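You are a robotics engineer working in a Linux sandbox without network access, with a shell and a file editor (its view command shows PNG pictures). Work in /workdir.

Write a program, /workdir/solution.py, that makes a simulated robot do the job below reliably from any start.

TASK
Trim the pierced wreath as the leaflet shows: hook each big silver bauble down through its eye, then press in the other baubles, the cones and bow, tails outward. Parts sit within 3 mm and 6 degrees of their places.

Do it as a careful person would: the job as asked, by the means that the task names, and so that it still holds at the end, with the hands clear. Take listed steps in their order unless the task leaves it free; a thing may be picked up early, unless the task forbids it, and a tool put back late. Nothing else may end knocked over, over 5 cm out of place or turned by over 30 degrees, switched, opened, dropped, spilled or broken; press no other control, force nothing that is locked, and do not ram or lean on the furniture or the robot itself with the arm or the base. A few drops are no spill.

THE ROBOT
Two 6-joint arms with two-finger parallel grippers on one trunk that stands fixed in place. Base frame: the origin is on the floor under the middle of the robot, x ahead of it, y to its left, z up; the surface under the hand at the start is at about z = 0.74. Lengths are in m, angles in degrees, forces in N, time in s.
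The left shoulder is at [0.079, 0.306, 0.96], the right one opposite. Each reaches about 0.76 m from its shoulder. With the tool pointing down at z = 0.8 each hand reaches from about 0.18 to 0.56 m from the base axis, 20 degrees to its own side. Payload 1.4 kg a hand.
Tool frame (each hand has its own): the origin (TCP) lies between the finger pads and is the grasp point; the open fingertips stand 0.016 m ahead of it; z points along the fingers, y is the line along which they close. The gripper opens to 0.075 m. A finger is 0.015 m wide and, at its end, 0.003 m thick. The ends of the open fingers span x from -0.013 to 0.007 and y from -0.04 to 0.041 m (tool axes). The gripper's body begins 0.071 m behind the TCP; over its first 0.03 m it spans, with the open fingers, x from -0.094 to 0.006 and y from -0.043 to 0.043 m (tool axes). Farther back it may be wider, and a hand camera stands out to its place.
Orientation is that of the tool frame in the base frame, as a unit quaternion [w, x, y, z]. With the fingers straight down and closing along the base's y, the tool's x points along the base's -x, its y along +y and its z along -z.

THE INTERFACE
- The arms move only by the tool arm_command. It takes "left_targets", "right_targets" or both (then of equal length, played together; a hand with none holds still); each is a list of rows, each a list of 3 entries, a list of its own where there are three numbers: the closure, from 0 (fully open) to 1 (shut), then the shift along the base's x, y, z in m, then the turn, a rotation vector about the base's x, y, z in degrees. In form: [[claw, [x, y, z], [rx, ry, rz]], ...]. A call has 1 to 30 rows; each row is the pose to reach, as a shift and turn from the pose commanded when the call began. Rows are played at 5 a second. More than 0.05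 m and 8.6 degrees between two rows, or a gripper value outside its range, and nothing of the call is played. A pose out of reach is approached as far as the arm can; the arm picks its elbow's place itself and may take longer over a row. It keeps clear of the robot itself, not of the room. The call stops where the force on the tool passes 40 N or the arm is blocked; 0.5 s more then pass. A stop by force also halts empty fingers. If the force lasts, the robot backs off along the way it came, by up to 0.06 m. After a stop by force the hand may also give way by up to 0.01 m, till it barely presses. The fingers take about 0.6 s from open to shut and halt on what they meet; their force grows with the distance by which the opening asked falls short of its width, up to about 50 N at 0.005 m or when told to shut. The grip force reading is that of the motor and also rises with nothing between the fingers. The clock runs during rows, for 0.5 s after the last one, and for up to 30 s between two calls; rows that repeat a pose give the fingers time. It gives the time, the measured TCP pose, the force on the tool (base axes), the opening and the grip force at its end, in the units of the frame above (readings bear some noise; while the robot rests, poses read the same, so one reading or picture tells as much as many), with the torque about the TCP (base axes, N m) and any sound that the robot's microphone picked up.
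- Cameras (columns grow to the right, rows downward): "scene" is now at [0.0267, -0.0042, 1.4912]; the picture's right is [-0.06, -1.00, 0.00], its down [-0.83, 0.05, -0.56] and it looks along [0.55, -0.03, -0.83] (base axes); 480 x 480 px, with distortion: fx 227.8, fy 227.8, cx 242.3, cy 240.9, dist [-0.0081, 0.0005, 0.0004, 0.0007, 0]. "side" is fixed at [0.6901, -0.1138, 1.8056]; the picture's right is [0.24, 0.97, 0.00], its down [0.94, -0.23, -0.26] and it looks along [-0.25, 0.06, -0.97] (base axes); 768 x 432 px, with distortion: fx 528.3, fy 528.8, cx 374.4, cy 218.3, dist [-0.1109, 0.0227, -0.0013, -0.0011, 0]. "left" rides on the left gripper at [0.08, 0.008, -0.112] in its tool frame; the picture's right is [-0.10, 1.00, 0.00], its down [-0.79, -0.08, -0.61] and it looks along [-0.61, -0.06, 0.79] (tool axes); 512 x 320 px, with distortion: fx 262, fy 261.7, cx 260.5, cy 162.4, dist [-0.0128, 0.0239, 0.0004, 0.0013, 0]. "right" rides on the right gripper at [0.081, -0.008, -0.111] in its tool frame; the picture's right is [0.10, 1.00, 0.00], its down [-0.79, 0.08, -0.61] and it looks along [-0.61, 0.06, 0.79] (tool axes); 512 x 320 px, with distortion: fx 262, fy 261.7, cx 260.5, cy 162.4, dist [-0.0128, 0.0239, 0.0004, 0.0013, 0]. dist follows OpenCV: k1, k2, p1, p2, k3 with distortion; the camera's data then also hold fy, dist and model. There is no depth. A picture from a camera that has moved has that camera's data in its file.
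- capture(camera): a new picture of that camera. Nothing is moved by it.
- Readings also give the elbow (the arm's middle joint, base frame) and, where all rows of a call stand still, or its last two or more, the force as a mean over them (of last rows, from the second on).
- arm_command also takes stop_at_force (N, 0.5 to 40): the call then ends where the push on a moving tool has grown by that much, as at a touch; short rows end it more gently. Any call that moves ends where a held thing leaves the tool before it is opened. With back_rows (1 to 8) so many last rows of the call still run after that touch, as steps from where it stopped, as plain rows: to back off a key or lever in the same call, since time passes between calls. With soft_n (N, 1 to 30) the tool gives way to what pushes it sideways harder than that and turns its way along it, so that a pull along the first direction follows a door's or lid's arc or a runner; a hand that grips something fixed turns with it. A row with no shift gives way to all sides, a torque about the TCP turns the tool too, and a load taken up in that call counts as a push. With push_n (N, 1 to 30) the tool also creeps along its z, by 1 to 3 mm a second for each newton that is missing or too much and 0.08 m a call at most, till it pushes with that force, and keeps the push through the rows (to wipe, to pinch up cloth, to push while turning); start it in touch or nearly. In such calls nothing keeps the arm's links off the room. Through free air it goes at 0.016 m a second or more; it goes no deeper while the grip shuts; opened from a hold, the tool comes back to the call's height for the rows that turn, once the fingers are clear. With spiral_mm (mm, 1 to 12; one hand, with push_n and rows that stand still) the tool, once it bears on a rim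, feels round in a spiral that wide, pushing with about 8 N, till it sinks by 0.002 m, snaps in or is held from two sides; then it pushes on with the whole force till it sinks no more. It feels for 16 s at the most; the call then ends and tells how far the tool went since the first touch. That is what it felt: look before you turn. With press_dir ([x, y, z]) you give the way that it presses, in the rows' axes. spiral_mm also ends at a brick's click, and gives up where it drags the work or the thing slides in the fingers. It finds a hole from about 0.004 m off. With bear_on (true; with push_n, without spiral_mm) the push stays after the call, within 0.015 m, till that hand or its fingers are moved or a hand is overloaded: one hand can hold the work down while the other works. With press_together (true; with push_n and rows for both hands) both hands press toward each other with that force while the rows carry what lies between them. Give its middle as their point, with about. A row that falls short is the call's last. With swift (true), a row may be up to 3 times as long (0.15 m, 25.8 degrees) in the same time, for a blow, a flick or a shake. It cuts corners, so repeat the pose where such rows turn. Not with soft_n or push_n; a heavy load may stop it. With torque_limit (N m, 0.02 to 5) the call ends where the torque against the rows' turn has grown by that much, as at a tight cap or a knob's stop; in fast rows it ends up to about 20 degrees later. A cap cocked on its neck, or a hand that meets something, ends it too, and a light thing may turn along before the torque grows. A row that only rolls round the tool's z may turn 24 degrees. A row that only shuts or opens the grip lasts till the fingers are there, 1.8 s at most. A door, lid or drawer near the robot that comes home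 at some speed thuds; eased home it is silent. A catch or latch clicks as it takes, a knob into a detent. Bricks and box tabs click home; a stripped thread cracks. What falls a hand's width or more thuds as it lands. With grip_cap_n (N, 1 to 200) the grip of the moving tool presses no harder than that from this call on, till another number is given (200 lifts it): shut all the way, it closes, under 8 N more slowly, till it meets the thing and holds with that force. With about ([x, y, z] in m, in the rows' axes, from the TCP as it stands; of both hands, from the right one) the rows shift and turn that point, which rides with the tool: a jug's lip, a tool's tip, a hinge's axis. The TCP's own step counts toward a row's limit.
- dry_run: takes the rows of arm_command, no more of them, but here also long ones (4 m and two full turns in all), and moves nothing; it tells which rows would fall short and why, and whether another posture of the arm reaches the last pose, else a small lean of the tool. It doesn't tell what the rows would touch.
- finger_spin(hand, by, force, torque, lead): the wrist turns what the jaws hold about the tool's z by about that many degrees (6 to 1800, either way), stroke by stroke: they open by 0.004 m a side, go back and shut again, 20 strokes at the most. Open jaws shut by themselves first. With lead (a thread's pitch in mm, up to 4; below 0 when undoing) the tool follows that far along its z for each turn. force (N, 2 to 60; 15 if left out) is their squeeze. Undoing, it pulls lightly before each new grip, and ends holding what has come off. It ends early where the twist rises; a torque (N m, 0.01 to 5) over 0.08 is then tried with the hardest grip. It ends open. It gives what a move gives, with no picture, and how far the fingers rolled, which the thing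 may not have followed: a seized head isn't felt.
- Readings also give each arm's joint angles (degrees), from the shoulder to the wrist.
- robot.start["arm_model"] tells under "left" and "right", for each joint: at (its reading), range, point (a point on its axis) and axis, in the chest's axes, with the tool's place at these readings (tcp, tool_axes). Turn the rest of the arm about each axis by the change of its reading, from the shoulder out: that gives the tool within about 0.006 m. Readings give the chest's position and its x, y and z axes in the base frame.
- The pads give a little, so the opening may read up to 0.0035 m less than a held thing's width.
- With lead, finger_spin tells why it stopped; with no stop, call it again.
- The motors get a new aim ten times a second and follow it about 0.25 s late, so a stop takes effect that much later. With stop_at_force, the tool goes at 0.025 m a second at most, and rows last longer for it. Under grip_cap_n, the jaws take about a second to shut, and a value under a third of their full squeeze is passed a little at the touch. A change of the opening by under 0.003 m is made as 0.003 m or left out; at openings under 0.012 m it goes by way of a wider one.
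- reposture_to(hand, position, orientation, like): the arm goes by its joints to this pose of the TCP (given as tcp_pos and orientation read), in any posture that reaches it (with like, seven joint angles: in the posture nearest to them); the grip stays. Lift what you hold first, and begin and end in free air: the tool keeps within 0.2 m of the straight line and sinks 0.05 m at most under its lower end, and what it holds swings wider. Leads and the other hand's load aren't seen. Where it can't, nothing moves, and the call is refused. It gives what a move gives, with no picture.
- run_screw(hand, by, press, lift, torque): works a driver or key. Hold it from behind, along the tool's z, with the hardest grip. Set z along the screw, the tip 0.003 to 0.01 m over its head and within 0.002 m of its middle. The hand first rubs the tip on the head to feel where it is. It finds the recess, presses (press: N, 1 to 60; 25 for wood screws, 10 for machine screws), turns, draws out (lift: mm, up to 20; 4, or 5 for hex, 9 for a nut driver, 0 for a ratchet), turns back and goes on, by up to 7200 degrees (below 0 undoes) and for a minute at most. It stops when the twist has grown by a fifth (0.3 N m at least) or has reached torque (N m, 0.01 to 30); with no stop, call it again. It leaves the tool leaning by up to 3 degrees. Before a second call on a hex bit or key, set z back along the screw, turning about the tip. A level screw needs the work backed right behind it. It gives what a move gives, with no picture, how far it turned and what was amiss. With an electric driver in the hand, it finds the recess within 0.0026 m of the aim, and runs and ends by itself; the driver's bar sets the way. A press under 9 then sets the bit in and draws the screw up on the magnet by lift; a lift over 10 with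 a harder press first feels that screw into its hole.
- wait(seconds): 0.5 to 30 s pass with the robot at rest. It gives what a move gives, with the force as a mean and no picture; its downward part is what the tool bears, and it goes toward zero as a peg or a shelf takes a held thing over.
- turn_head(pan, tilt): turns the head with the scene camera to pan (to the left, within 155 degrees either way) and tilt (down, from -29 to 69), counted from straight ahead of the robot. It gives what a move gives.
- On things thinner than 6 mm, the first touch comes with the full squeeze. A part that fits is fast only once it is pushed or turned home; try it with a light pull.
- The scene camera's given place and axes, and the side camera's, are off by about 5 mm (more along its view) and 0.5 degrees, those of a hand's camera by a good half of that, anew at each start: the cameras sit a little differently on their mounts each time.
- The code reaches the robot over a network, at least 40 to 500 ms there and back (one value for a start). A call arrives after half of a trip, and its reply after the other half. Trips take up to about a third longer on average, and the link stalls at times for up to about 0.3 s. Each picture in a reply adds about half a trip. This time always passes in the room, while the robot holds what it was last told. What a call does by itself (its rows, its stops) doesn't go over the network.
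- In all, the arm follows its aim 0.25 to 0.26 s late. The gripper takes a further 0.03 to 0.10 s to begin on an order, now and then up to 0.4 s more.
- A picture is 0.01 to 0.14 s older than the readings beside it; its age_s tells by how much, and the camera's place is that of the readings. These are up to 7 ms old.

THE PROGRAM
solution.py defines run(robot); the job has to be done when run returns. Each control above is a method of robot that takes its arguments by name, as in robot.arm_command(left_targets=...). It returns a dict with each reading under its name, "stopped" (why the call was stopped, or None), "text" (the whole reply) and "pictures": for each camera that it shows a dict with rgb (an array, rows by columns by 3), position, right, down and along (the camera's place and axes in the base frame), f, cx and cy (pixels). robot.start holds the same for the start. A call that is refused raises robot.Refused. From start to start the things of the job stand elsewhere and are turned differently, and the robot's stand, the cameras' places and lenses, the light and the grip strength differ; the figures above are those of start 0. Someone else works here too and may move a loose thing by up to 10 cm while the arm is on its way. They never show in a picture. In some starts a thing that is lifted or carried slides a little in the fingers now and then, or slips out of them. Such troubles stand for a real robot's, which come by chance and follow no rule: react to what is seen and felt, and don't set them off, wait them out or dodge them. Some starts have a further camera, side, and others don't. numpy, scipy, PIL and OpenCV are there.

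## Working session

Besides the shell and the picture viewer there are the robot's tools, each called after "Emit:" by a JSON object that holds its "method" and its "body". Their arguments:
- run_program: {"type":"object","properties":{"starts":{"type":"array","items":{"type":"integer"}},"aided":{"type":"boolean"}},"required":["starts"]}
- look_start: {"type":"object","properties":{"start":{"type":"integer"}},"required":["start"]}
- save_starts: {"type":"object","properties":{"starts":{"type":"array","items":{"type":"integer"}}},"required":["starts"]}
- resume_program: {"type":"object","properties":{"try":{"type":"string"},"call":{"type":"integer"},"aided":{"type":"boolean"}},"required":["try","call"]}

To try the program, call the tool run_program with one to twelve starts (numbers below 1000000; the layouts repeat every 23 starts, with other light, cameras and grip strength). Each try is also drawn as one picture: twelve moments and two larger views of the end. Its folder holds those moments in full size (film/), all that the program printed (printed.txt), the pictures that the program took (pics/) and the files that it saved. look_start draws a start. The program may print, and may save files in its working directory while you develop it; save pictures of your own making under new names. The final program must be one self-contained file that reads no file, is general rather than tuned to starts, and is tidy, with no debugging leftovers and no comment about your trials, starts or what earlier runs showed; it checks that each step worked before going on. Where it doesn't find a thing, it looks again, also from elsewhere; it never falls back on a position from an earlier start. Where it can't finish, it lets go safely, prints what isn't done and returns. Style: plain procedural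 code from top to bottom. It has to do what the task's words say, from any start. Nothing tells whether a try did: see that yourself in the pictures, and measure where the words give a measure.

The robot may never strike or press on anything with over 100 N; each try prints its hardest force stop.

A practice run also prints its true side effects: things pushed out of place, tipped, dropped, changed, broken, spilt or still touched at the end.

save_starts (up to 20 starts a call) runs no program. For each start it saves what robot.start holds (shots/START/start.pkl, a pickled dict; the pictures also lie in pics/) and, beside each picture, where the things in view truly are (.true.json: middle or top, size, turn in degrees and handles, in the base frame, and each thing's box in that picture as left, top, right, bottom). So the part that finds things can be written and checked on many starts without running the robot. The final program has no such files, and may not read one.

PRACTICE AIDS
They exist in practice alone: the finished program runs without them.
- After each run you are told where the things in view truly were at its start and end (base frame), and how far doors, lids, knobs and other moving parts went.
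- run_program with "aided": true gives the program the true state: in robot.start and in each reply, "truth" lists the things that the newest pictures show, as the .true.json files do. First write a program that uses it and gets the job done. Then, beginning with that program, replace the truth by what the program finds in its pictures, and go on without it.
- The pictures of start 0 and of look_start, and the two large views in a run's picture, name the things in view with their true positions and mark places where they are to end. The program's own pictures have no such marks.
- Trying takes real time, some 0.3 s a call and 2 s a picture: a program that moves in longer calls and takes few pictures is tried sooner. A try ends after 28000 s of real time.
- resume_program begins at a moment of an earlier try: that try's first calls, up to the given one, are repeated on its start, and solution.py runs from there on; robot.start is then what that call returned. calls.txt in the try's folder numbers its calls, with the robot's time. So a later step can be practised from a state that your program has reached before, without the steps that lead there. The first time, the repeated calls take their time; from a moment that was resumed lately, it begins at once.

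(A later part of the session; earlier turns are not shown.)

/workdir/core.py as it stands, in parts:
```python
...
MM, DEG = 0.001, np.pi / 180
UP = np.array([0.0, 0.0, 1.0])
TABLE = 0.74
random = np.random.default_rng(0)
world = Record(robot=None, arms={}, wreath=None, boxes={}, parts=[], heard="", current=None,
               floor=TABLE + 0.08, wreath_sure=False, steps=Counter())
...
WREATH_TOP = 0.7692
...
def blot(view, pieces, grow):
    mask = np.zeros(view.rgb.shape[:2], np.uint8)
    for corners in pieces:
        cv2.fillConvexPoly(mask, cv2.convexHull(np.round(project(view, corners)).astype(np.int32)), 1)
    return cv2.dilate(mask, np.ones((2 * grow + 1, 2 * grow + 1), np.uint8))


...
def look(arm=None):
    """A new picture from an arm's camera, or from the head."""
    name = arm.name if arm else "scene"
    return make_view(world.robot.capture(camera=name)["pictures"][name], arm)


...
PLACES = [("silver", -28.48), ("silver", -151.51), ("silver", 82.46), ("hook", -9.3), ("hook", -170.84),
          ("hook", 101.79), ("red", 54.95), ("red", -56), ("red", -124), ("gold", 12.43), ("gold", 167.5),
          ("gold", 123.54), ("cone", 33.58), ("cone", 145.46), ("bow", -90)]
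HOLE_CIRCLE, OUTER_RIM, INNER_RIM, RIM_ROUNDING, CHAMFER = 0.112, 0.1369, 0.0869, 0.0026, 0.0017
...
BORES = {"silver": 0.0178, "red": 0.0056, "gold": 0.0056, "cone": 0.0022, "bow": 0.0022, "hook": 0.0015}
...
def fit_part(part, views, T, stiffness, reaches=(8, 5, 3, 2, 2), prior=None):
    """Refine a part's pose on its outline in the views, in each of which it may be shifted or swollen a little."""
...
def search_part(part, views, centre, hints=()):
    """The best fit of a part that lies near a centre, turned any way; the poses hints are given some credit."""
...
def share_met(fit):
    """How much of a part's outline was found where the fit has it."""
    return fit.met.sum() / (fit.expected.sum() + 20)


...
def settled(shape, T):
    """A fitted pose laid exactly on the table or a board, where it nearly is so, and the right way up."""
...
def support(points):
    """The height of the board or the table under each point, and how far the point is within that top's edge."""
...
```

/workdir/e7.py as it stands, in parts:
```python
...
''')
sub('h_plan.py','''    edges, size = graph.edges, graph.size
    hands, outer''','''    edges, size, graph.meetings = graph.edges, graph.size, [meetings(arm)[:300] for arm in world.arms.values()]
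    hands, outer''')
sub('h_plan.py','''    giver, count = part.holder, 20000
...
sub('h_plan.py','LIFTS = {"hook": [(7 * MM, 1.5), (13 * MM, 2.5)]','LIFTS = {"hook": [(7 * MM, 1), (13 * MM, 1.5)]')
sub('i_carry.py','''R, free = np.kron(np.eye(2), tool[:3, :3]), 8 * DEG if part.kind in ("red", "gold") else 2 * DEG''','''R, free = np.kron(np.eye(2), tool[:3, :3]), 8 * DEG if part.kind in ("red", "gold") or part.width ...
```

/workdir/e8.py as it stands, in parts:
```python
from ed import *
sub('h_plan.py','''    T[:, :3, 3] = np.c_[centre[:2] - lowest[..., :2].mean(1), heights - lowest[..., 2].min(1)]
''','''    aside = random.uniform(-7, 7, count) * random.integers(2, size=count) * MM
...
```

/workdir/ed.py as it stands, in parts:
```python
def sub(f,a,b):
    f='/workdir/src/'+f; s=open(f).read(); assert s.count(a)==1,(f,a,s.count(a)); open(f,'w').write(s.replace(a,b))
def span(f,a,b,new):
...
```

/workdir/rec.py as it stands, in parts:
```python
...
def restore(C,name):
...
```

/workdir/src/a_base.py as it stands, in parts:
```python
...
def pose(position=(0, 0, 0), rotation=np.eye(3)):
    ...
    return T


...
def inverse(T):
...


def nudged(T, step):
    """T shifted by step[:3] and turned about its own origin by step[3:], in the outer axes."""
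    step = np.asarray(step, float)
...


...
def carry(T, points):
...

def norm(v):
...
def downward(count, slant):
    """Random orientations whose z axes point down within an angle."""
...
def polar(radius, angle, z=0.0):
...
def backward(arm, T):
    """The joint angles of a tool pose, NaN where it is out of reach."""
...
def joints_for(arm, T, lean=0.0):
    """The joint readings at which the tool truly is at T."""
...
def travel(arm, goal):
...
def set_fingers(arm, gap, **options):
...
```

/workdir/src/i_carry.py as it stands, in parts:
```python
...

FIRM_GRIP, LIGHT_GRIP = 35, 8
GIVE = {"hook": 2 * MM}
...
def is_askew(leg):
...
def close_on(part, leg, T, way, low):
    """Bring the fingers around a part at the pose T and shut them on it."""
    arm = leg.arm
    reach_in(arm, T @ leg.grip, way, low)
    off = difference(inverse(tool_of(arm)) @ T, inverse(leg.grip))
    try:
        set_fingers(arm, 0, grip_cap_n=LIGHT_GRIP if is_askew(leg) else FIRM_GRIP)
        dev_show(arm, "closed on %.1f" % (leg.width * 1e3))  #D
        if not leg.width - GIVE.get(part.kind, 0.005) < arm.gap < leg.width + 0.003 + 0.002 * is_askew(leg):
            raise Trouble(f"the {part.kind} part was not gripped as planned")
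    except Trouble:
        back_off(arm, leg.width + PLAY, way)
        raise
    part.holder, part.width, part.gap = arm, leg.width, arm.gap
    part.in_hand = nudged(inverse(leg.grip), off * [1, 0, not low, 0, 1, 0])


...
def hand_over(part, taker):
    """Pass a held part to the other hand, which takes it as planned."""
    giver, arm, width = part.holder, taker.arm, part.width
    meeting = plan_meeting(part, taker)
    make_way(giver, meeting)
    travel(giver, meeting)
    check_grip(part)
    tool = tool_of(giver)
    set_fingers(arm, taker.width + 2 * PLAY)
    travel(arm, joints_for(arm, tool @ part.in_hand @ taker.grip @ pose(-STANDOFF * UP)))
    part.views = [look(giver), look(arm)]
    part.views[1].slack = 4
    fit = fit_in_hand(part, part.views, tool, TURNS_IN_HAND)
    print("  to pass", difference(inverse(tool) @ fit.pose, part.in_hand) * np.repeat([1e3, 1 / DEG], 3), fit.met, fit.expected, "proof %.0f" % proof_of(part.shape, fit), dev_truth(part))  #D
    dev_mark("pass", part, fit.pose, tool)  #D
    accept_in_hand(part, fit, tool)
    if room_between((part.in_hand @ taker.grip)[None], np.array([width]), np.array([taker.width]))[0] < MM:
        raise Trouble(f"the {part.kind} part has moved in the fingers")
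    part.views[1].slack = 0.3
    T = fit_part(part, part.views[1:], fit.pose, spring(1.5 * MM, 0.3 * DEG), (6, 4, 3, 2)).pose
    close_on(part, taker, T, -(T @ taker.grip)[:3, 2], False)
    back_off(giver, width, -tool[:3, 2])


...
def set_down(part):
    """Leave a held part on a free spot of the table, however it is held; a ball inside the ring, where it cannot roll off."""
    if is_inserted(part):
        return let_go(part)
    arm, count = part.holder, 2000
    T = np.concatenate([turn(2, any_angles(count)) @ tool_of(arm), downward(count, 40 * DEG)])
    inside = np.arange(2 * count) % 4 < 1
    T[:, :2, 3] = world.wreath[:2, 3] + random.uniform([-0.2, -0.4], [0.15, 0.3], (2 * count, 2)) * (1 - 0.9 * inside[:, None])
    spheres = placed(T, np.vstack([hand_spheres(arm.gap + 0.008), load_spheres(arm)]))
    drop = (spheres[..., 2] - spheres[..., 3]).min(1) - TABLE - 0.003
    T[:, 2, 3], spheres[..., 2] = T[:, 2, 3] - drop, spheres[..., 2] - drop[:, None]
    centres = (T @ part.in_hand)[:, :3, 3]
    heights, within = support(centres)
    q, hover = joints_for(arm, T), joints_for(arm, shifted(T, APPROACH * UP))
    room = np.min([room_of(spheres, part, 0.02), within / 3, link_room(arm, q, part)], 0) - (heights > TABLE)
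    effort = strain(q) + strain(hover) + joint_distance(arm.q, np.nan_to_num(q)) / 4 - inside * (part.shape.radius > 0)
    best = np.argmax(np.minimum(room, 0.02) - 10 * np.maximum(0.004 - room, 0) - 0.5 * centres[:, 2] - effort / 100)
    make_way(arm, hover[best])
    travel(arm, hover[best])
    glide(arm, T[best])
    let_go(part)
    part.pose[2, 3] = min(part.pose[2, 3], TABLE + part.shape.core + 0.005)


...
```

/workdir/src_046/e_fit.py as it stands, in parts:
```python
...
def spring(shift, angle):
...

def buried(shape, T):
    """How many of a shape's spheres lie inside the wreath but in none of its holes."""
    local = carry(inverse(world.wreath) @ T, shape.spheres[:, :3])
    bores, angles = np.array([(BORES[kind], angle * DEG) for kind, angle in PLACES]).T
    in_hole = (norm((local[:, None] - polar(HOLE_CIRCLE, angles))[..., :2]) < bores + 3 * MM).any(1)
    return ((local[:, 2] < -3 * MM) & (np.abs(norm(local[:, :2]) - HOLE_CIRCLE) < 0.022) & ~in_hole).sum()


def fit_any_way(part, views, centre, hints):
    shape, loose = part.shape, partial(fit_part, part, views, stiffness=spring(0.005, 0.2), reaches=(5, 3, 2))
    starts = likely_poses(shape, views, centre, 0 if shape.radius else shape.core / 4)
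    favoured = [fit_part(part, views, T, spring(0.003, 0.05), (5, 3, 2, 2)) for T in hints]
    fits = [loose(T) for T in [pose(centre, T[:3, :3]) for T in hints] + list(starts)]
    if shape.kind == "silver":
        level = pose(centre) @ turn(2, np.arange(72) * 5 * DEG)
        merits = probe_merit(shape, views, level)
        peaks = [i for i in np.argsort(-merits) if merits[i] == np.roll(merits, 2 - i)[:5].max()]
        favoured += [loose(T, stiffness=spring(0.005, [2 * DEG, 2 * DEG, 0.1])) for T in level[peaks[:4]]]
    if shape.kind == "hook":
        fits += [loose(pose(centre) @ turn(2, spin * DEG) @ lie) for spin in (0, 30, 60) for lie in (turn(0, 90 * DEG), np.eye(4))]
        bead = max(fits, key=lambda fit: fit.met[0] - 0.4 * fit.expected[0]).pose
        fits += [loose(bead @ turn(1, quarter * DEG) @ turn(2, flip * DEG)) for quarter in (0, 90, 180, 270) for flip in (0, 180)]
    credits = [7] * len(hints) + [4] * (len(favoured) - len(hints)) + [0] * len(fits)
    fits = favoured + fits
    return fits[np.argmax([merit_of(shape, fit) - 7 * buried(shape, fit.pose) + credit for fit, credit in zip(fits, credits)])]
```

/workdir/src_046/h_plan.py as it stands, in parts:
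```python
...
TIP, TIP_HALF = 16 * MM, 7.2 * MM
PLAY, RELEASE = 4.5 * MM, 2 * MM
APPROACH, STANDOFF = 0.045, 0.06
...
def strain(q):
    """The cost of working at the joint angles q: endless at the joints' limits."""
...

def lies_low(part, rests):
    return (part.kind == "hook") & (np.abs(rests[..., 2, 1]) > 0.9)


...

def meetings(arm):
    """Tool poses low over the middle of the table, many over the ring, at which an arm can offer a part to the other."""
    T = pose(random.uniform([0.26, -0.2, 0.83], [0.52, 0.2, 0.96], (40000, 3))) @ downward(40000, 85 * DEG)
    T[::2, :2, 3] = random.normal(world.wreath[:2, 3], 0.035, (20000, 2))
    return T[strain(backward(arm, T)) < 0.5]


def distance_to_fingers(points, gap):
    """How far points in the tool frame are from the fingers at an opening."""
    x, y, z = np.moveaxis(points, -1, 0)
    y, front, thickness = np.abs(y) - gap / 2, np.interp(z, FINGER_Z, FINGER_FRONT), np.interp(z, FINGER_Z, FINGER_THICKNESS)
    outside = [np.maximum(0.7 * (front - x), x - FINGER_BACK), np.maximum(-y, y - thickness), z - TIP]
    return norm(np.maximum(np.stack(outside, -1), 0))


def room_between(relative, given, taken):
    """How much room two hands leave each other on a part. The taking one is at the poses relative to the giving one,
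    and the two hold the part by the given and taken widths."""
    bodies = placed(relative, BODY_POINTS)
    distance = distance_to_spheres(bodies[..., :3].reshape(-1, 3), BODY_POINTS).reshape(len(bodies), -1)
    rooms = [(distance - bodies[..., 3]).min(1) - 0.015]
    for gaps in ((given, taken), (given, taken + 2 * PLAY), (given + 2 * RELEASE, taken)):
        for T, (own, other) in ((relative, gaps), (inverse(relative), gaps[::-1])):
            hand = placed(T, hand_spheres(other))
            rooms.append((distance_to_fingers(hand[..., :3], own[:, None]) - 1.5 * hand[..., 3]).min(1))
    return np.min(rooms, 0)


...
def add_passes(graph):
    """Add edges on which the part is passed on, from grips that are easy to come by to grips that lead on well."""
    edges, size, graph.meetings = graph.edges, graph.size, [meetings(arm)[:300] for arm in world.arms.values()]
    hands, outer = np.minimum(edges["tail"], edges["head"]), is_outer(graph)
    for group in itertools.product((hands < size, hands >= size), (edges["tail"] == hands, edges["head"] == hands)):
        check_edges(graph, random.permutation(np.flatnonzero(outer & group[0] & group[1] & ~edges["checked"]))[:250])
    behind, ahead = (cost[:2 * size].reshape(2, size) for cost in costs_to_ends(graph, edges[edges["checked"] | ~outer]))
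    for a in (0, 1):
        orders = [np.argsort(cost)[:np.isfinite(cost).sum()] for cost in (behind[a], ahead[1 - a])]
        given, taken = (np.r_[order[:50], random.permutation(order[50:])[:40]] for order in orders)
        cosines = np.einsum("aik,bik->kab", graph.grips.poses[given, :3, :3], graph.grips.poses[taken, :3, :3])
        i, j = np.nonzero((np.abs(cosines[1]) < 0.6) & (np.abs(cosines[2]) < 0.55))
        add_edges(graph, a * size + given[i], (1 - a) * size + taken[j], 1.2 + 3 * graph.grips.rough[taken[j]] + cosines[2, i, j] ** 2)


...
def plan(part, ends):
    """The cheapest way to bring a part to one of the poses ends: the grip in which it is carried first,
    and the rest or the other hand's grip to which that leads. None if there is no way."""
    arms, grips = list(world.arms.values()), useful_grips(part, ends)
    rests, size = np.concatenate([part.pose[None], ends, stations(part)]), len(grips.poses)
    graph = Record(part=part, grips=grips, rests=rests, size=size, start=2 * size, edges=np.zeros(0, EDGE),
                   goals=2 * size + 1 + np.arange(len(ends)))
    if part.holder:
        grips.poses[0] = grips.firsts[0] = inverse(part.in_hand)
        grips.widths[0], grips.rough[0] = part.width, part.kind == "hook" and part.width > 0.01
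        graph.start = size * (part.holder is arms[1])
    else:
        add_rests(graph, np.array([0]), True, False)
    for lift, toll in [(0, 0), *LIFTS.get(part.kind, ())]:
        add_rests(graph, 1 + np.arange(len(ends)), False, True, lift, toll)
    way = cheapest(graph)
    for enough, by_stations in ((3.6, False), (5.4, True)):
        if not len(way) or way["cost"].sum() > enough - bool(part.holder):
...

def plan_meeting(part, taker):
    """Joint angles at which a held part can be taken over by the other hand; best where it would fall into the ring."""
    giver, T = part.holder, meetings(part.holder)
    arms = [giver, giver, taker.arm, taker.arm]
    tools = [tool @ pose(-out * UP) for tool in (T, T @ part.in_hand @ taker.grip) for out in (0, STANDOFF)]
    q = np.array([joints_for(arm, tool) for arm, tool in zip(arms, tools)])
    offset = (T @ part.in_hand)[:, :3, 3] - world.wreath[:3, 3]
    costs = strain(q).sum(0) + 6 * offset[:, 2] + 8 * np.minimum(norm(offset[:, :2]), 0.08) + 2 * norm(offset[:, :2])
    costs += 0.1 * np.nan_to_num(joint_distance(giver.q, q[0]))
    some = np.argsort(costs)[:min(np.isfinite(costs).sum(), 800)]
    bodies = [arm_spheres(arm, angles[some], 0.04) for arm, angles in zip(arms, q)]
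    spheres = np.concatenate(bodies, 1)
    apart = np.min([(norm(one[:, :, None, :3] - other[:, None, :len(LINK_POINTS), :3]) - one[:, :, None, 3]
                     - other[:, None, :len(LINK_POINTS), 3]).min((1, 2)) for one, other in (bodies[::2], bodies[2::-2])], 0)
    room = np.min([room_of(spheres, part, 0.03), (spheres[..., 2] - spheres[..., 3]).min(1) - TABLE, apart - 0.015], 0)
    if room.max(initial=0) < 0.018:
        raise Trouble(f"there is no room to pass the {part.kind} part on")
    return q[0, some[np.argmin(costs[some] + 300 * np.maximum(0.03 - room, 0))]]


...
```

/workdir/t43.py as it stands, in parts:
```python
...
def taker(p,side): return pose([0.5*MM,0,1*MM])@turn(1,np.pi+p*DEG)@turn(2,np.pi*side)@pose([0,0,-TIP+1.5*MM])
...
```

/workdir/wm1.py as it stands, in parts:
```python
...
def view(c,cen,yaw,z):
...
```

```bash
cd /workdir && python3 - <<'E'
from ed import *
sub('h_plan.py','PLAY, RELEASE = 4.5 * MM, 2 * MM','PLAY, PASS_PLAY, RELEASE = 4.5 * MM, 6.5 * MM, 2 * MM')
sub('h_plan.py','(given, taken + 2 * PLAY), (given + 2 * RELEASE','(given, taken + 2 * PASS_PLAY), (given + 2 * RELEASE')
span('h_plan.py','def meetings(arm):','def distance_to_fingers','''def meetings(arm, spot):
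    """Tool poses low over the middle of the table, many over a spot, at which an arm can offer a part to the other."""
    T = pose(random.uniform([0.26, -0.2, 0.83], [0.52, 0.2, 0.96], (40000, 3))) @ downward(40000, 85 * DEG)
    T[::2, :2, 3] = random.normal(spot[:2, 3], 0.035, (20000, 2))
    return T[strain(backward(arm, T)) < 0.5]


''')
sub('h_plan.py','''    edges, size, graph.meetings = graph.edges, graph.size, [meetings(arm)[:300] for arm in world.arms.values()]
''','''    edges, size = graph.edges, graph.size
    graph.meetings = [meetings(arm, world.wreath)[:300] for arm in world.arms.values()]
''')
span('h_plan.py','def plan_meeting','    arms = [giver, giver','''def plan_meeting(part, taker):
    """Joint angles at which a held part can be taken over by the other hand; best where it can be picked up if it falls:
    a hook on the bare board, anything else in the ring."""
    giver, spots = part.holder, np.array([world.wreath] + [world.boxes["left"][0]] * (part.kind == "hook"))
    T = np.concatenate([meetings(giver, spot) for spot in spots])
''')
span('h_plan.py','    offset = (T @ part.in_hand)[:, :3, 3] - world.wreath','    costs += 0.1 * np.nan_to_num','''    centres = (T @ part.in_hand)[:, :3, 3]
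    aside = norm(centres[:, None, :2] - spots[:, :2, 3])
    aside = 8 * np.minimum(aside, 0.08) + 2 * aside - 0.3 * np.arange(len(spots))
    costs = strain(q).sum(0) + 6 * centres[:, 2] + aside.min(1)
''')
sub('i_carry.py','FIRM_GRIP, LIGHT_GRIP = 35, 8','FIRM_GRIP, LEG_GRIP, LIGHT_GRIP = 35, 12, 8')
sub('i_carry.py','''        set_fingers(arm, 0, grip_cap_n=LIGHT_GRIP if is_askew(leg) else FIRM_GRIP)
''','''        set_fingers(arm, 0, grip_cap_n=LIGHT_GRIP if is_askew(leg) else LEG_GRIP if by_legs(part, leg.width) else FIRM_GRIP)
''')
sub('h_plan.py','''def lies_low(part, rests):''','''def by_legs(part, width):
    return part.kind == "hook" and width > 0.01


def lies_low(part, rests):''')
sub('h_plan.py','part.width, part.kind == "hook" and part.width > 0.01','part.width, by_legs(part, part.width)')
sub('i_carry.py','''    set_fingers(arm, taker.width + 2 * PLAY)
    travel(arm, joints_for(arm, tool @ part.in_hand @ taker.grip @ pose(-STANDOFF * UP)))
    part.views = [look(giver), look(arm)]
    part.views[1].slack = 4
''','''    set_fingers(arm, taker.width + 2 * PASS_PLAY)
    travel(arm, joints_for(arm, tool @ part.in_hand @ taker.grip @ pose(-STANDOFF * UP)))
    part.views = [look(giver), view := look(arm)]
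    view.slack = 3
    if by_legs(part, width):
        view.free = np.maximum(view.free, blot(view, [carry(tool @ part.in_hand, part.shape.solids[0])], 16))
''')
sub('i_carry.py','''    part.views[1].slack = 0.3
    T = fit_part(part, part.views[1:], fit.pose,''','''    view.slack = 0.3
    T = fit_part(part, [view], fit.pose,''')
E
python3 build.py && python3 lint.py core; time python3 t62.py 1,2,4,5,7,12,14,15,16,18
```

```text
unused ['run', 'say']
1 [0.47 0.09] ['station', 'station', 'station']
2 [ 0.42 -0.06] ['station', [18, -13, 84], 'station']
4 [0.42 0.04] ['station', 'station', 'station']
5 [ 0.46 -0.06] ['station', 'station', 'station']
7 [ 0.47 -0.06] [[-42, 320, 80], 'station', [-39, 306, 63]]
12 [0.42 0.04] [[-46, 323, 62], [-57, 308, 62], 'station']
14 [0.51 0.16] [[-8, 15, 97], 'station', None]
15 [0.42 0.09] [[-60, 276, 65], 'station', 'station']
16 [ 0.37 -0.02] [[27, 328, 57], 'station', [17, 259, 83]]
18 [0.42 0.08] [[-34, 301, 63], 'station', [1, 299, 109]]
real	1m11.174s
user	1m9.996s
sys	0m1.359s
```

```bash
cd /workdir && python3 t42.py 1,2,4,7,16 hook 0; cat t18.py
```

```text
1 3 hook [0.28 0.18] 6.50[(L,19,6,1.0),(put,0,6,1.0),(L,19,10,1.1),(R,8,pass,1.5),(put,0,8,1.8)]   4s
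1 4 hook [0.31 0.29] 7.74[(L,19,1,3.2),(put,0,1,1.0),(R,19,2,1.0),(L,8,pass,1.4),(put,0,3,1.0)]   2s
1 5 hook [0.63 0.37] 7.64[(L,19,23,1.5),(put,0,23,1.5),(R,19,6,1.0),(L,8,pass,1.5),(put,0,33,2.1)]   3s
2 3 hook [ 0.23 -0.01] 6.66[(L,19,11,1.5),(put,0,11,1.1),(L,19,2,1.0),(R,8,pass,1.9),(put,0,0,1.1)]   3s
2 4 hook [0.22 0.13] 4.06[(R,19,14,1.2),(L,8,pass,1.8),(put,0,20,1.1)]   2s
2 5 hook [0.23 0.22] 7.12[(L,19,14,1.2),(put,0,14,1.2),(R,19,6,1.0),(L,8,pass,1.6),(put,0,33,2.1)]   5s
4 3 hook [0.36 0.25] 6.04[(L,19,1,1.0),(put,0,1,1.0),(L,19,18,1.3),(R,8,pass,1.6),(put,0,0,1.2)]   4s
4 4 hook [0.22 0.22] 5.99[(L,19,14,1.2),(put,0,14,1.2),(R,19,14,1.2),(L,8,pass,1.4),(put,0,3,1.0)]   2s
4 5 hook [0.23 0.34] 8.11[(L,19,6,2.1),(put,0,6,1.0),(R,19,8,1.2),(L,8,pass,1.6),(put,0,32,2.1)]   3s
7 3 hook [ 0.27 -0.  ] 4.02[(L,19,7,1.1),(R,8,pass,1.5),(put,0,8,1.4)]   2s
7 4 hook [0.61 0.17] 6.28[(L,19,22,1.4),(put,0,22,1.4),(R,19,0,1.0),(L,8,pass,1.3),(put,0,3,1.0)]   2s
7 5 hook [0.27 0.17] 6.12[(L,19,14,1.2),(R,8,pass,1.7),(put,0,38,3.2)]   4s
16 3 hook [0.49 0.2 ] 4.17[(L,19,13,1.2),(R,8,pass,1.8),(put,0,7,1.2)]   1s
16 4 hook [0.23 0.28] 6.06[(L,19,13,1.2),(put,0,13,1.2),(L,19,1,1.0),(R,8,pass,1.6),(put,0,15,1.1)]   2s
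16 5 hook [0.57 0.27] 5.33[(L,19,19,1.7),(R,8,pass,1.6),(put,0,5,2.0)]   2s
from dv import *
rec.restore(C,f'runs/016_start10/ck.pkl')
O=pickle.load(open('v/layouts2.pkl','rb'))
def layout(s,upto):
    L,world.wreath,world.boxes,E=O[s]; world.floor=TABLE; [setattr(world.arms[n],"errors",e) for n,e in E.items()]; world.parts=[new_part(*x) for x in L]
    for place,(kind,ang) in enumerate(PLACES[:upto]):
        p=[p for p in world.parts if p.kind==kind and p.place is None][0]; p.place=place; p.pose=goals(place)[0]
if __name__=='__main__':
  for s in (10,0,3):
    layout(s,3); p=[p for p in world.parts if p.kind=='hook'][0]
    R=stations(p); G,W=sample_grips(p.shape); G=G[W>.015]; W=W[W>.015]
    ang=np.arctan2(-G[:,2,2],np.abs(G[:,1,2]))/DEG   # tilt toward the legs when lying
    cam=np.sign(-G[:,2,0]*0+G[:,2,0])  # camera on the bead's side
    for name,sel in (('up',R[:,2,2]>.9),('lying table',(R[:,2,2]<.1)&(R[:,2,3]<.76)),('lying board',(R[:,2,2]<.1)&(R[:,2,3]>.76))):
        Q=R[sel][:120]
        for arm in world.arms.values():
            r,g=np.indices((len(Q),len(G))).reshape(2,-1); T=Q[r]@G[g]; ok=(T[:,2,2]<-.3)&np.isfinite(strain(joints_for(arm,T))); r,g=r[ok],g[ok]
            c=crowding(arm,p,Q[r],G[g],W[g],np.full(len(g),PLAY)); f=np.isfinite(c)
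            for sg in (1,-1):
                m=cam[g]==sg
                print(s,name,len(Q),arm.name,sg,'reach',np.histogram(ang[g][m],np.arange(20,75,5))[0],'free',np.histogram(ang[g][m&f],np.arange(20,75,5))[0])
```

View /workdir/start0/pics/000_side.png

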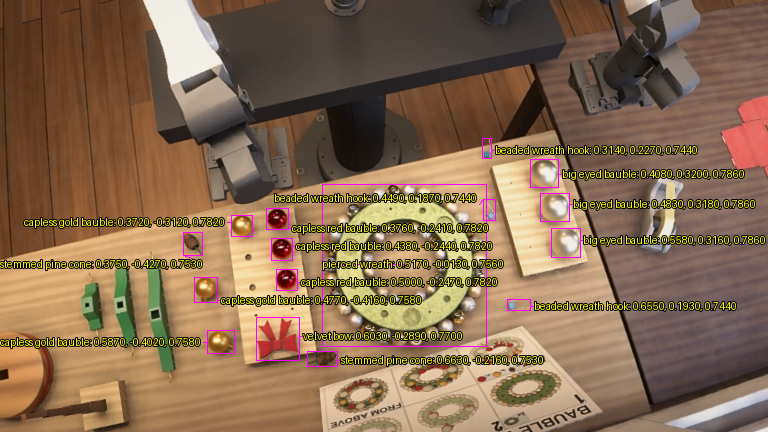

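```bash
cd /workdir && python3 - <<'E'
from ed import *
span('e_fit.py','def buried(shape, T):','def fit_any_way','''def buried(shape, T):
    """How many of a shape's spheres lie deep in the table, or inside the wreath but in none of its holes."""
    local = carry(inverse(world.wreath) @ T, shape.spheres[:, :3])
    bores, angles = np.array([(BORES[kind], angle * DEG) for kind, angle in PLACES]).T
    in_hole = (norm((local[:, None] - polar(HOLE_CIRCLE, angles))[..., :2]) < bores + 3 * MM).any(1)
    in_wreath = (local[:, 2] < -3 * MM) & (np.abs(norm(local[:, :2]) - HOLE_CIRCLE) < 0.022) & ~in_hole
    return (in_wreath | (local[:, 2] - shape.spheres[:, 3] < TABLE - WREATH_TOP - 4 * MM)).sum()


def laid_flat(hook, views, T):
    """The fit of a hook that lies flat on the table or a board, and looks much as it does at the pose T."""
    sight = T[:3, 3] - np.mean([view.pose[:3, 3] for view in views], 0)
    rise = support(T[None, :3, 3])[0][0] + 3.95 * MM - T[2, 3]
    T = nudged(T, np.r_[sight * rise / sight[2], np.cross(T[:3, 1] * np.sign(T[2, 1]), UP)])
    return fit_part(hook, views, T, spring([5 * MM, 5 * MM, 0.5 * MM], [DEG, DEG, 0.1]), (5, 3, 2, 2))


''')
sub('e_fit.py','''for quarter in (0, 90, 180, 270) for flip in (0, 180)]
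''','''for quarter in (0, 90, 180, 270) for flip in (0, 180)]
        if abs((best := max(fits + favoured, key=partial(merit_of, shape)).pose)[2, 1]) > 0.8:
            favoured.append(laid_flat(part, views, best))
''')
E
python3 build.py; cat rec.py | head -80; ls runs/046*/d_*_seen_hook.pkl | wc -l
```

```text
# development wrapper: records every call and reply
import pickle,time,cv2,copy,numpy as np
class TimeUp(Exception): pass
class Rec:
    def __init__(s,robot): s.robot=robot; s.start=robot.start; s.Refused=robot.Refused; s.log=[]; s.truth=robot.start.get('truth'); s.n=0; s.last=robot.start; s.clock=0; s.known=[]; s.limit=1e9
    def __getattr__(s,name):
        f=getattr(s.robot,name)
        def g(**kw):
            s.n+=1; r=f(**kw)
            if r.get('truth'): s.truth=r['truth']; s.watch()
            if s.clock>s.limit: s.limit=1e9; raise TimeUp()
            s.last=r; s.clock=r.get('clock',s.clock)
            return r
        return g
    def watch(s):
        T=s.truth; d=lambda a,b:np.linalg.norm(np.subtract(a['centre'],b['centre']))+1e3*(a['name']!=b['name'])
        K=list(s.known); new=[]
        for t in T:
            k=min(K,key=lambda k:d(k,t),default=None)
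            if k is not None and d(k,t)<.0016 and abs(k['tilt']-t['tilt'])<3: K.remove(k)
            else: new.append(t)
        for t in new:
            k=min(K,key=lambda k:d(k,t),default=None); total={'pierced wreath':1,'velvet bow':1,'stemmed pine cone':2}.get(t['name'],3)
            if k is not None and d(k,t)<10 and (d(k,t)<.02 or sum(x['name']==t['name'] for x in s.known)>=total):
                K.remove(k); s.known.remove(k)
                with open('log.txt','a') as f: print('      MOVED',t['name'].split()[-2:],k['centre'],k['yaw'],k['tilt'],'->',t['centre'],t['yaw'],t['tilt'],'n',s.n,file=f)
            s.known.append(t)
def packview(v):
    d={k:x for k,x in vars(v).items() if k not in('rgb','free','arm') and isinstance(x,(np.ndarray,float,int,str))}
    d['gains']=v.arm.gains if v.arm else np.ones(3,np.float32); d['rgb']=cv2.imencode('.png',np.clip(v.rgb/d['gains']-11.5,0,255).astype(np.uint8))[1]; d['free']=cv2.imencode('.png',v.free.astype(np.uint8))[1]; d['arm']=v.arm.name if v.arm else None
    return d
def unpackview(d,C):
    v=C.Record(**d); v.cues={}; v.slack=d.get('slack',1); v.rgb=(cv2.imdecode(d['rgb'],1).astype(np.float32)+12)*d.get('gains',np.float32(1)); v.free=cv2.imdecode(d['free'],0).astype(np.float32); v.arm=C.world.arms.get(d['arm']); return v
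def checkpoint(C,name,extra=None,only=None):
    """pickles the world; views are packed, shapes go by name"""
    class P(pickle.Pickler):
        def persistent_id(s,o):
            if isinstance(o,C.Record) and hasattr(o,'rgb'): return ('view',pickle.dumps(packview(o)))
            if isinstance(o,C.Record) and hasattr(o,'solids'): return ('shape',o.kind)
            if o is C.world.robot: return ('robot',0)
    keep=[(p,p.views) for p in C.world.parts if p is not only and p is not getattr(C.world,'current',None)]
    for p,v in keep: p.views=[]
    w=dict(vars(C.world))
    if only is not None: w.pop('surveyed',None)
    with open(name,'wb') as f: P(f).dump((w,C.world.robot.n,extra))
    for p,v in keep: p.views=v
def restore(C,name):
    views=[]
    class U(pickle.Unpickler):
        def persistent_load(s,k):
            if k[0]=='shape': return C.SHAPES[k[1]]
            if k[0]=='robot': return C.world.robot
            d=pickle.loads(k[1]); v=unpackview(d,C); views.append((v,d['arm'])); return v
    w,n,extra=U(open(name,'rb')).load()
    vars(C.world).update(w)
    for v,a in views: v.arm=C.world.arms.get(a)
    if C.world.robot is not None: C.world.robot.n=n
    return extra
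261
```

```bash
cd /workdir && cat > t71.py <<'E'
from t61 import *
import glob,re
C.print=lambda *a:None; rows=[]
F=sorted(glob.glob('runs/046*/d_*_seen_hook.pkl'))
for f in F:
    part,T,tool,truth=rec.restore(C,f)
    L=[t for t in truth or [] if KIND.get(t['name'])=='hook']
    if not L or abs(T[2,1])<.8: continue
    cen=lambda T:carry(T,np.array([[0,0,-.0157]]))[0]
    t=min(L,key=lambda t:norm(t['centre']-cen(T))); e0=(cen(T)-t['centre'])*1e3
    if norm(e0)<2.0 and random.uniform()>.25: continue
    fit=search_part(part,part.views,T[:3,3],[T]); T1=settled(part.shape,fit.pose); e1=(cen(T1)-t['centre'])*1e3
    rows.append((norm(e0),norm(e1)))
    if max(rows[-1])>2.5: say(f[10:-14],len(part.views),t['centre'],t['tilt'],e0.round(1),e1.round(1),'%.2f'%share_met(fit))
R=np.array(rows); say(len(R),np.median(R,0),np.percentile(R,80,axis=0),(R>3).sum(0))
E
time python3 t71.py
```

```text
tart23/d_0277 2 [0.449, 0.187, 0.744] 90 [-1.9  3.9 -0. ] [-2.   4.1  0. ] 0.66
tart23/d_0308 2 [0.381, 0.266, 0.772] 90 [-2.7  4.1 -0.5] [-2.7  4.2 -0.5] 0.75
tart23/d_0368 2 [0.655, 0.193, 0.744] 90 [-1.3  5.   0. ] [-1.3  5.1  0. ] 0.80
tart23/d_0390 2 [0.575, 0.166, 0.744] 90 [0.2 5.8 0. ] [0.1 5.8 0. ] 0.72
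tart23/d_0422 2 [0.364, -0.153, 0.744] 90 [-0.8  4.  -0. ] [-1.5  3.9  0. ] 0.82
tart23/d_0523 2 [0.574, -0.009, 0.744] 89 [-0.7  5.8 -0. ] [-0.8  5.8 -0. ] 0.68
tart23/d_0528 2 [0.574, -0.009, 0.744] 89 [-2.4  5.1 -0. ] [-2.6  5.1 -0. ] 0.67
tart23/d_0533 2 [0.574, -0.009, 0.744] 89 [-4.2  4.9 -0. ] [-4.4  4.9 -0. ] 0.68
tart23/d_0559 2 [0.557, -0.03, 0.744] 90 [-1.5  4.5 -0. ] [-1.6  4.6 -0. ] 0.73
tart23/d_0581 2 [0.555, -0.038, 0.744] 90 [-0.9  4.7  0. ] [-0.9  4.7  0. ] 0.82
tart23/d_0589 2 [0.555, -0.038, 0.744] 90 [-0.5  4.4  0. ] [-0.7  4.7  0. ] 0.73
tart23/d_0594 2 [0.555, -0.038, 0.744] 90 [-1.3  5.2  0. ] [-1.3  5.2  0. ] 0.78
tart23/d_0622 4 [0.556, -0.044, 0.744] 90 [-1.3  4.4  0. ] [-1.4  4.5  0. ] 0.63
tart23/d_0627 2 [0.314, 0.227, 0.744] 90 [-1.9  4.9 -0. ] [-1.9  5.  -0. ] 0.64
tart23/d_0653 2 [0.365, 0.168, 0.744] 90 [-1.   5.4  0. ] [-1.   5.4  0. ] 0.75
tart23/d_0747 2 [0.556, -0.044, 0.744] 90 [-3.8  6.2  0. ] [-4.1  6.3  0. ] 0.68
tart23/d_0754 3 [0.556, -0.044, 0.744] 90 [-1.8  4.  -0. ] [-1.8  4.  -0. ] 0.65
tart23/d_0759 2 [0.556, -0.044, 0.744] 90 [-1.   4.3 -0. ] [-0.7  4.1 -0. ] 0.75
tart23/d_0764 2 [0.556, -0.044, 0.744] 90 [-1.9  4.2  0. ] [-1.9  4.2  0. ] 0.75
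tart23/d_0769 2 [0.556, -0.044, 0.744] 90 [-1.   5.1  0. ] [-0.9  5.   0. ] 0.70
tart23/d_0776 2 [0.556, -0.044, 0.744] 90 [-0.6  5.4  0. ] [-0.7  5.4  0. ] 0.75
tart23/d_0781 2 [0.556, -0.044, 0.744] 90 [-1.2  4.9  0. ] [-1.3  4.8  0. ] 0.74
tart23/d_0786 2 [0.556, -0.044, 0.744] 90 [-1.9  4.5  0. ] [-1.9  4.5  0. ] 0.74
tart23/d_0792 2 [0.556, -0.044, 0.744] 90 [-0.6  4.5  0. ] [-0.6  4.5  0. ] 0.81
tart23/d_0797 2 [0.556, -0.044, 0.744] 90 [-0.7  4.5 -0. ] [-0.8  4.5  0. ] 0.77
tart24/d_0681 2 [0.617, 0.364, 0.744] 90 [ 3.  -2.4  0. ] [ 3.  -2.4  0. ] 0.69
tart24/d_0941 4 [0.678, 0.321, 0.744] 90 [-0.2  0.2  3.2] [0.1 0.1 0. ] 0.57
tart26/d_0382 2 [0.652, 0.234, 0.744] 90 [  3.2 -13.2 -10.2] [ 4.5 -0.5  0. ] 0.49
tart26/d_0389 2 [0.652, 0.234, 0.744] 90 [ 6.1 -1.1  0. ] [ 6.3 -1.1  0. ] 0.68
tart26/d_0490 2 [0.576, 0.159, 0.778] 115 [ 2.6  0.2 -2.5] [ 2.2 -0.  -2.5] 0.68
tart26/d_0532 2 [0.573, 0.188, 0.744] 90 [-0.4 -3.   2.7] [-0.3 -2.9  0. ] 0.67
tart26/d_0542 2 [0.322, 0.115, 0.744] 90 [-2.5 -1.3  0. ] [-2.5 -1.3  0. ] 0.73
tart26/d_0585 2 [0.399, -0.135, 0.744] 90 [-0.1 -3.4  0. ] [-0.  -3.7  0. ] 0.74
tart26/d_0778 2 [0.362, -0.096, 0.744] 90 [-0.8 -2.9 -0. ] [-0.7 -3.1 -0. ] 0.72
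tart26/d_1053 2 [0.573, 0.188, 0.744] 90 [3.1 0.2 0. ] [3.2 0.  0. ] 0.66
tart26/d_1077 2 [0.536, 0.197, 0.744] 90 [ 4.3  0.2 -4.3] [ 4.2  0.1 -4.2] 0.75
tart26/d_1110 4 [0.536, 0.197, 0.744] 90 [ 2.6 -0.3  0. ] [ 2.7 -0.3 -2.5] 0.66
tart27/d_0261 2 [0.342, 0.244, 0.744] 90 [-1.   3.8  0. ] [-1.   4.2  0. ] 0.76
tart27/d_0298 2 [0.284, 0.345, 0.772] 90 [-2.9  3.6 -0.5] [-2.5  3.9 -0.5] 0.71
tart27/d_0352 2 [0.212, 0.228, 0.744] 90 [-1.4  3.2  0. ] [-1.4  3.3  0. ] 0.70
tart27/d_0380 2 [0.262, 0.168, 0.744] 90 [-1.1  3.3  0. ] [-1.   3.3  0. ] 0.62
tart27/d_0404 2 [0.27, 0.17, 0.744] 90 [-1.7  3.1  0. ] [-1.5  3.   0. ] 0.70
tart27/d_0491 2 [0.229, 0.351, 0.744] 90 [-3.4  4.2  0. ] [-3.4  4.2  0. ] 0.69
tart27/d_0551 2 [0.394, 0.054, 0.744] 90 [-0.1  3.2  0. ] [-0.1  3.2  0. ] 0.66
tart28/d_0326 2 [0.485, 0.132, 0.744] 90 [-0.7 -2.5  0. ] [-0.7 -2.5  0. ] 0.66
tart28/d_0357 2 [0.378, 0.119, 0.744] 90 [-0. -3.  0.] [-0.1 -2.9  0. ] 0.65
tart28/d_0589 2 [0.283, -0.137, 0.744] 90 [-2.  -2.9  0. ] [-2.  -2.9  0. ] 0.77
tart29/d_0445 2 [0.482, 0.29, 0.744] 90 [-2.1  3.5  0. ] [-2.1  3.6  0. ] 0.70
tart29/d_0472 3 [0.485, 0.296, 0.744] 90 [-2.2  3.7  0. ] [-2.3  3.7  0. ] 0.60
tart29/d_0572 3 [0.35, 0.288, 0.744] 90 [-1.5  3.1 -0. ] [-1.4  3.1  0. ] 0.68
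tart29/d_0602 2 [0.339, -0.045, 0.744] 90 [-2.2  1.7 -0. ] [-2.1  1.5 -0. ] 0.76
tart29/d_0657 2 [0.77, 0.396, 0.744] 90 [ 0.1  3.5 -0. ] [ 0.   3.4 -0. ] 0.69
tart29/d_0689 2 [0.712, 0.413, 0.744] 90 [-2.2  3.7  0. ] [-2.2  3.7  0. ] 0.66
tart29/d_0711 2 [0.658, 0.425, 0.744] 90 [-2.   2.7  0. ] [-2.   2.8  0. ] 0.74
tart29/d_0743 2 [0.658, 0.431, 0.744] 90 [-2.8  3.8  0. ] [-2.8  3.8  0. ] 0.68
tart29/d_0769 2 [0.672, 0.439, 0.744] 90 [-1.1  4.1  2.7] [-1.1  4.   2.5] 0.65
tart29/d_0813 2 [0.653, 0.402, 0.744] 90 [-1.   3.4 -0. ] [-1.   3.4 -0. ] 0.77
tart29/d_0841 2 [0.654, 0.401, 0.744] 90 [-2.   4.5  0. ] [-2.   4.5  0. ] 0.77
tart29/d_0886 2 [0.37, -0.093, 0.744] 90 [-2.9  0.9  0. ] [-3.   0.9  0. ] 0.72
tart31/d_0385 2 [0.357, 0.241, 0.744] 90 [ 3.  -2.8 -2.6] [ 3.1 -2.8 -2.6] 0.63
tart31/d_0532 3 [0.532, -0.005, 0.744] 90 [ 21.7 -14.7 -16. ] [ 12.1 -13.4   0. ] 0.20
tart31/d_0537 2 [0.532, -0.005, 0.744] 90 [ 0.5 -3.2 -0. ] [ 0.2 -2.9 -0. ] 0.69
tart31/d_0542 2 [0.532, -0.005, 0.744] 90 [-0.5 -2.7 -0. ] [-0.7 -2.4 -0. ] 0.61
tart31/d_0564 2 [0.51, 0.003, 0.744] 90 [-1.7 -2.4 -0. ] [-1.7 -2.4 -0. ] 0.74
tart31/d_0672 2 [0.674, 0.254, 0.744] 90 [ 2.6 -2.1  0. ] [ 2.5 -2.1  0. ] 0.72
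tart31/d_0864 2 [0.359, -0.109, 0.744] 90 [-2.3 -4.   0. ] [-2.2 -4.1  0. ] 0.68
tart31/d_0986 2 [0.511, -0.018, 0.744] 89 [-0.6 -2.8 -0. ] [-0.6 -1.6  0. ] 0.67
tart31/d_1041 2 [0.487, 0.009, 0.744] 90 [-0.6 -2.7  0. ] [-0.7 -2.5 -0. ] 0.65
tart31/d_1294 2 [0.471, 0.02, 0.744] 90 [-1.9 -0.4 -2.9] [-2.2  0.1 -3.5] 0.69
tart32/d_0315 2 [0.268, 0.269, 0.744] 90 [-2.4  1.6  0. ] [-2.4  1.6  0. ] 0.71
tart32/d_0402 3 [0.433, 0.311, 0.744] 90 [-1.9  2.3 -0. ] [-1.9  2.3 -0. ] 0.68
tart32/d_0455 2 [0.458, 0.292, 0.744] 90 [-2.5  1.6  0. ] [-2.5  1.6  0. ] 0.74
tart32/d_0550 2 [0.632, 0.469, 0.744] 90 [-2.4  2.  -0. ] [-2.4  2.1  0. ] 0.71
tart32/d_0575 2 [0.561, 0.449, 0.744] 90 [-2.4  1.8 -0. ] [-2.4  1.9 -0. ] 0.75
tart32/d_0615 2 [0.257, -0.042, 0.744] 90 [-2.8 -2.1  0. ] [-2.8 -2.1  0. ] 0.77
tart33/d_0267 2 [0.248, 0.147, 0.744] 90 [ 0.1 -2.7 -0. ] [ 0.1 -2.5  0. ] 0.66
tart33/d_0371 2 [0.286, 0.132, 0.744] 90 [-1.4 -2.6  0. ] [-1.  -2.2  0. ] 0.70
tart33/d_0702 2 [0.546, 0.141, 0.744] 90 [ 1.  -3.1 -0. ] [ 0.9 -3.1 -0. ] 0.67
tart33/d_0728 3 [0.554, 0.148, 0.744] 90 [ 1.3 -3.1 -0. ] [ 1.3 -3.1 -0. ] 0.63
tart33/d_0754 2 [0.544, 0.145, 0.744] 90 [ 0.1 -2.9 -0. ] [ 0.1 -2.7 -0. ] 0.75
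tart33/d_0779 2 [0.551, 0.148, 0.744] 90 [ 0.8 -2.7 -0. ] [ 0.8 -2.7 -0. ] 0.67
tart33/d_1011 3 [0.4, 0.34, 0.744] 90 [ 2.4 -0.9  0. ] [ 2.4 -0.9  0. ] 0.64
tart33/d_1039 2 [0.405, 0.337, 0.744] 90 [ 2.3 -1.  -0. ] [ 2.3 -1.  -0. ] 0.68
tart33/d_1210 4 [0.555, 0.169, 0.744] 90 [ 1.3 -3.2 -0. ] [ 1.3 -3.2 -0. ] 0.58
tart33/d_1245 3 [0.547, 0.162, 0.744] 90 [ 1.7 -2.4 -0. ] [ 1.7 -2.4 -0. ] 0.67
tart33/d_1291 4 [0.539, 0.159, 0.744] 90 [ 1.5 -3.3 -0. ] [ 1.5 -3.2 -0. ] 0.63
tart33/d_1316 4 [0.547, 0.165, 0.744] 90 [ 1.6 -2.4  0. ] [ 1.5 -2.5  0. ] 0.63
tart34/d_0488 2 [0.718, 0.347, 0.744] 90 [ 3.5 -0.2  0. ] [ 3.5 -0.2  0. ] 0.76
tart34/d_0512 3 [0.682, 0.385, 0.744] 90 [ 2.7 -0.2  0. ] [ 2.9 -0.2  0. ] 0.79
tart34/d_0532 2 [0.643, 0.35, 0.744] 90 [3.3 0.2 0. ] [3.3 0.2 0. ] 0.77
tart34/d_0558 2 [0.591, 0.413, 0.744] 90 [ 3.9  1.6 -0. ] [ 3.6  1.7 -0. ] 0.66
tart34/d_0578 2 [0.524, 0.424, 0.744] 90 [ 3.   1.9 -0. ] [ 3.   1.9 -0. ] 0.80
115 [3.43 3.35] [4.74 4.74] [72 69]
real	0m53.396s
user	0m52.817s
sys	0m0.712s
```

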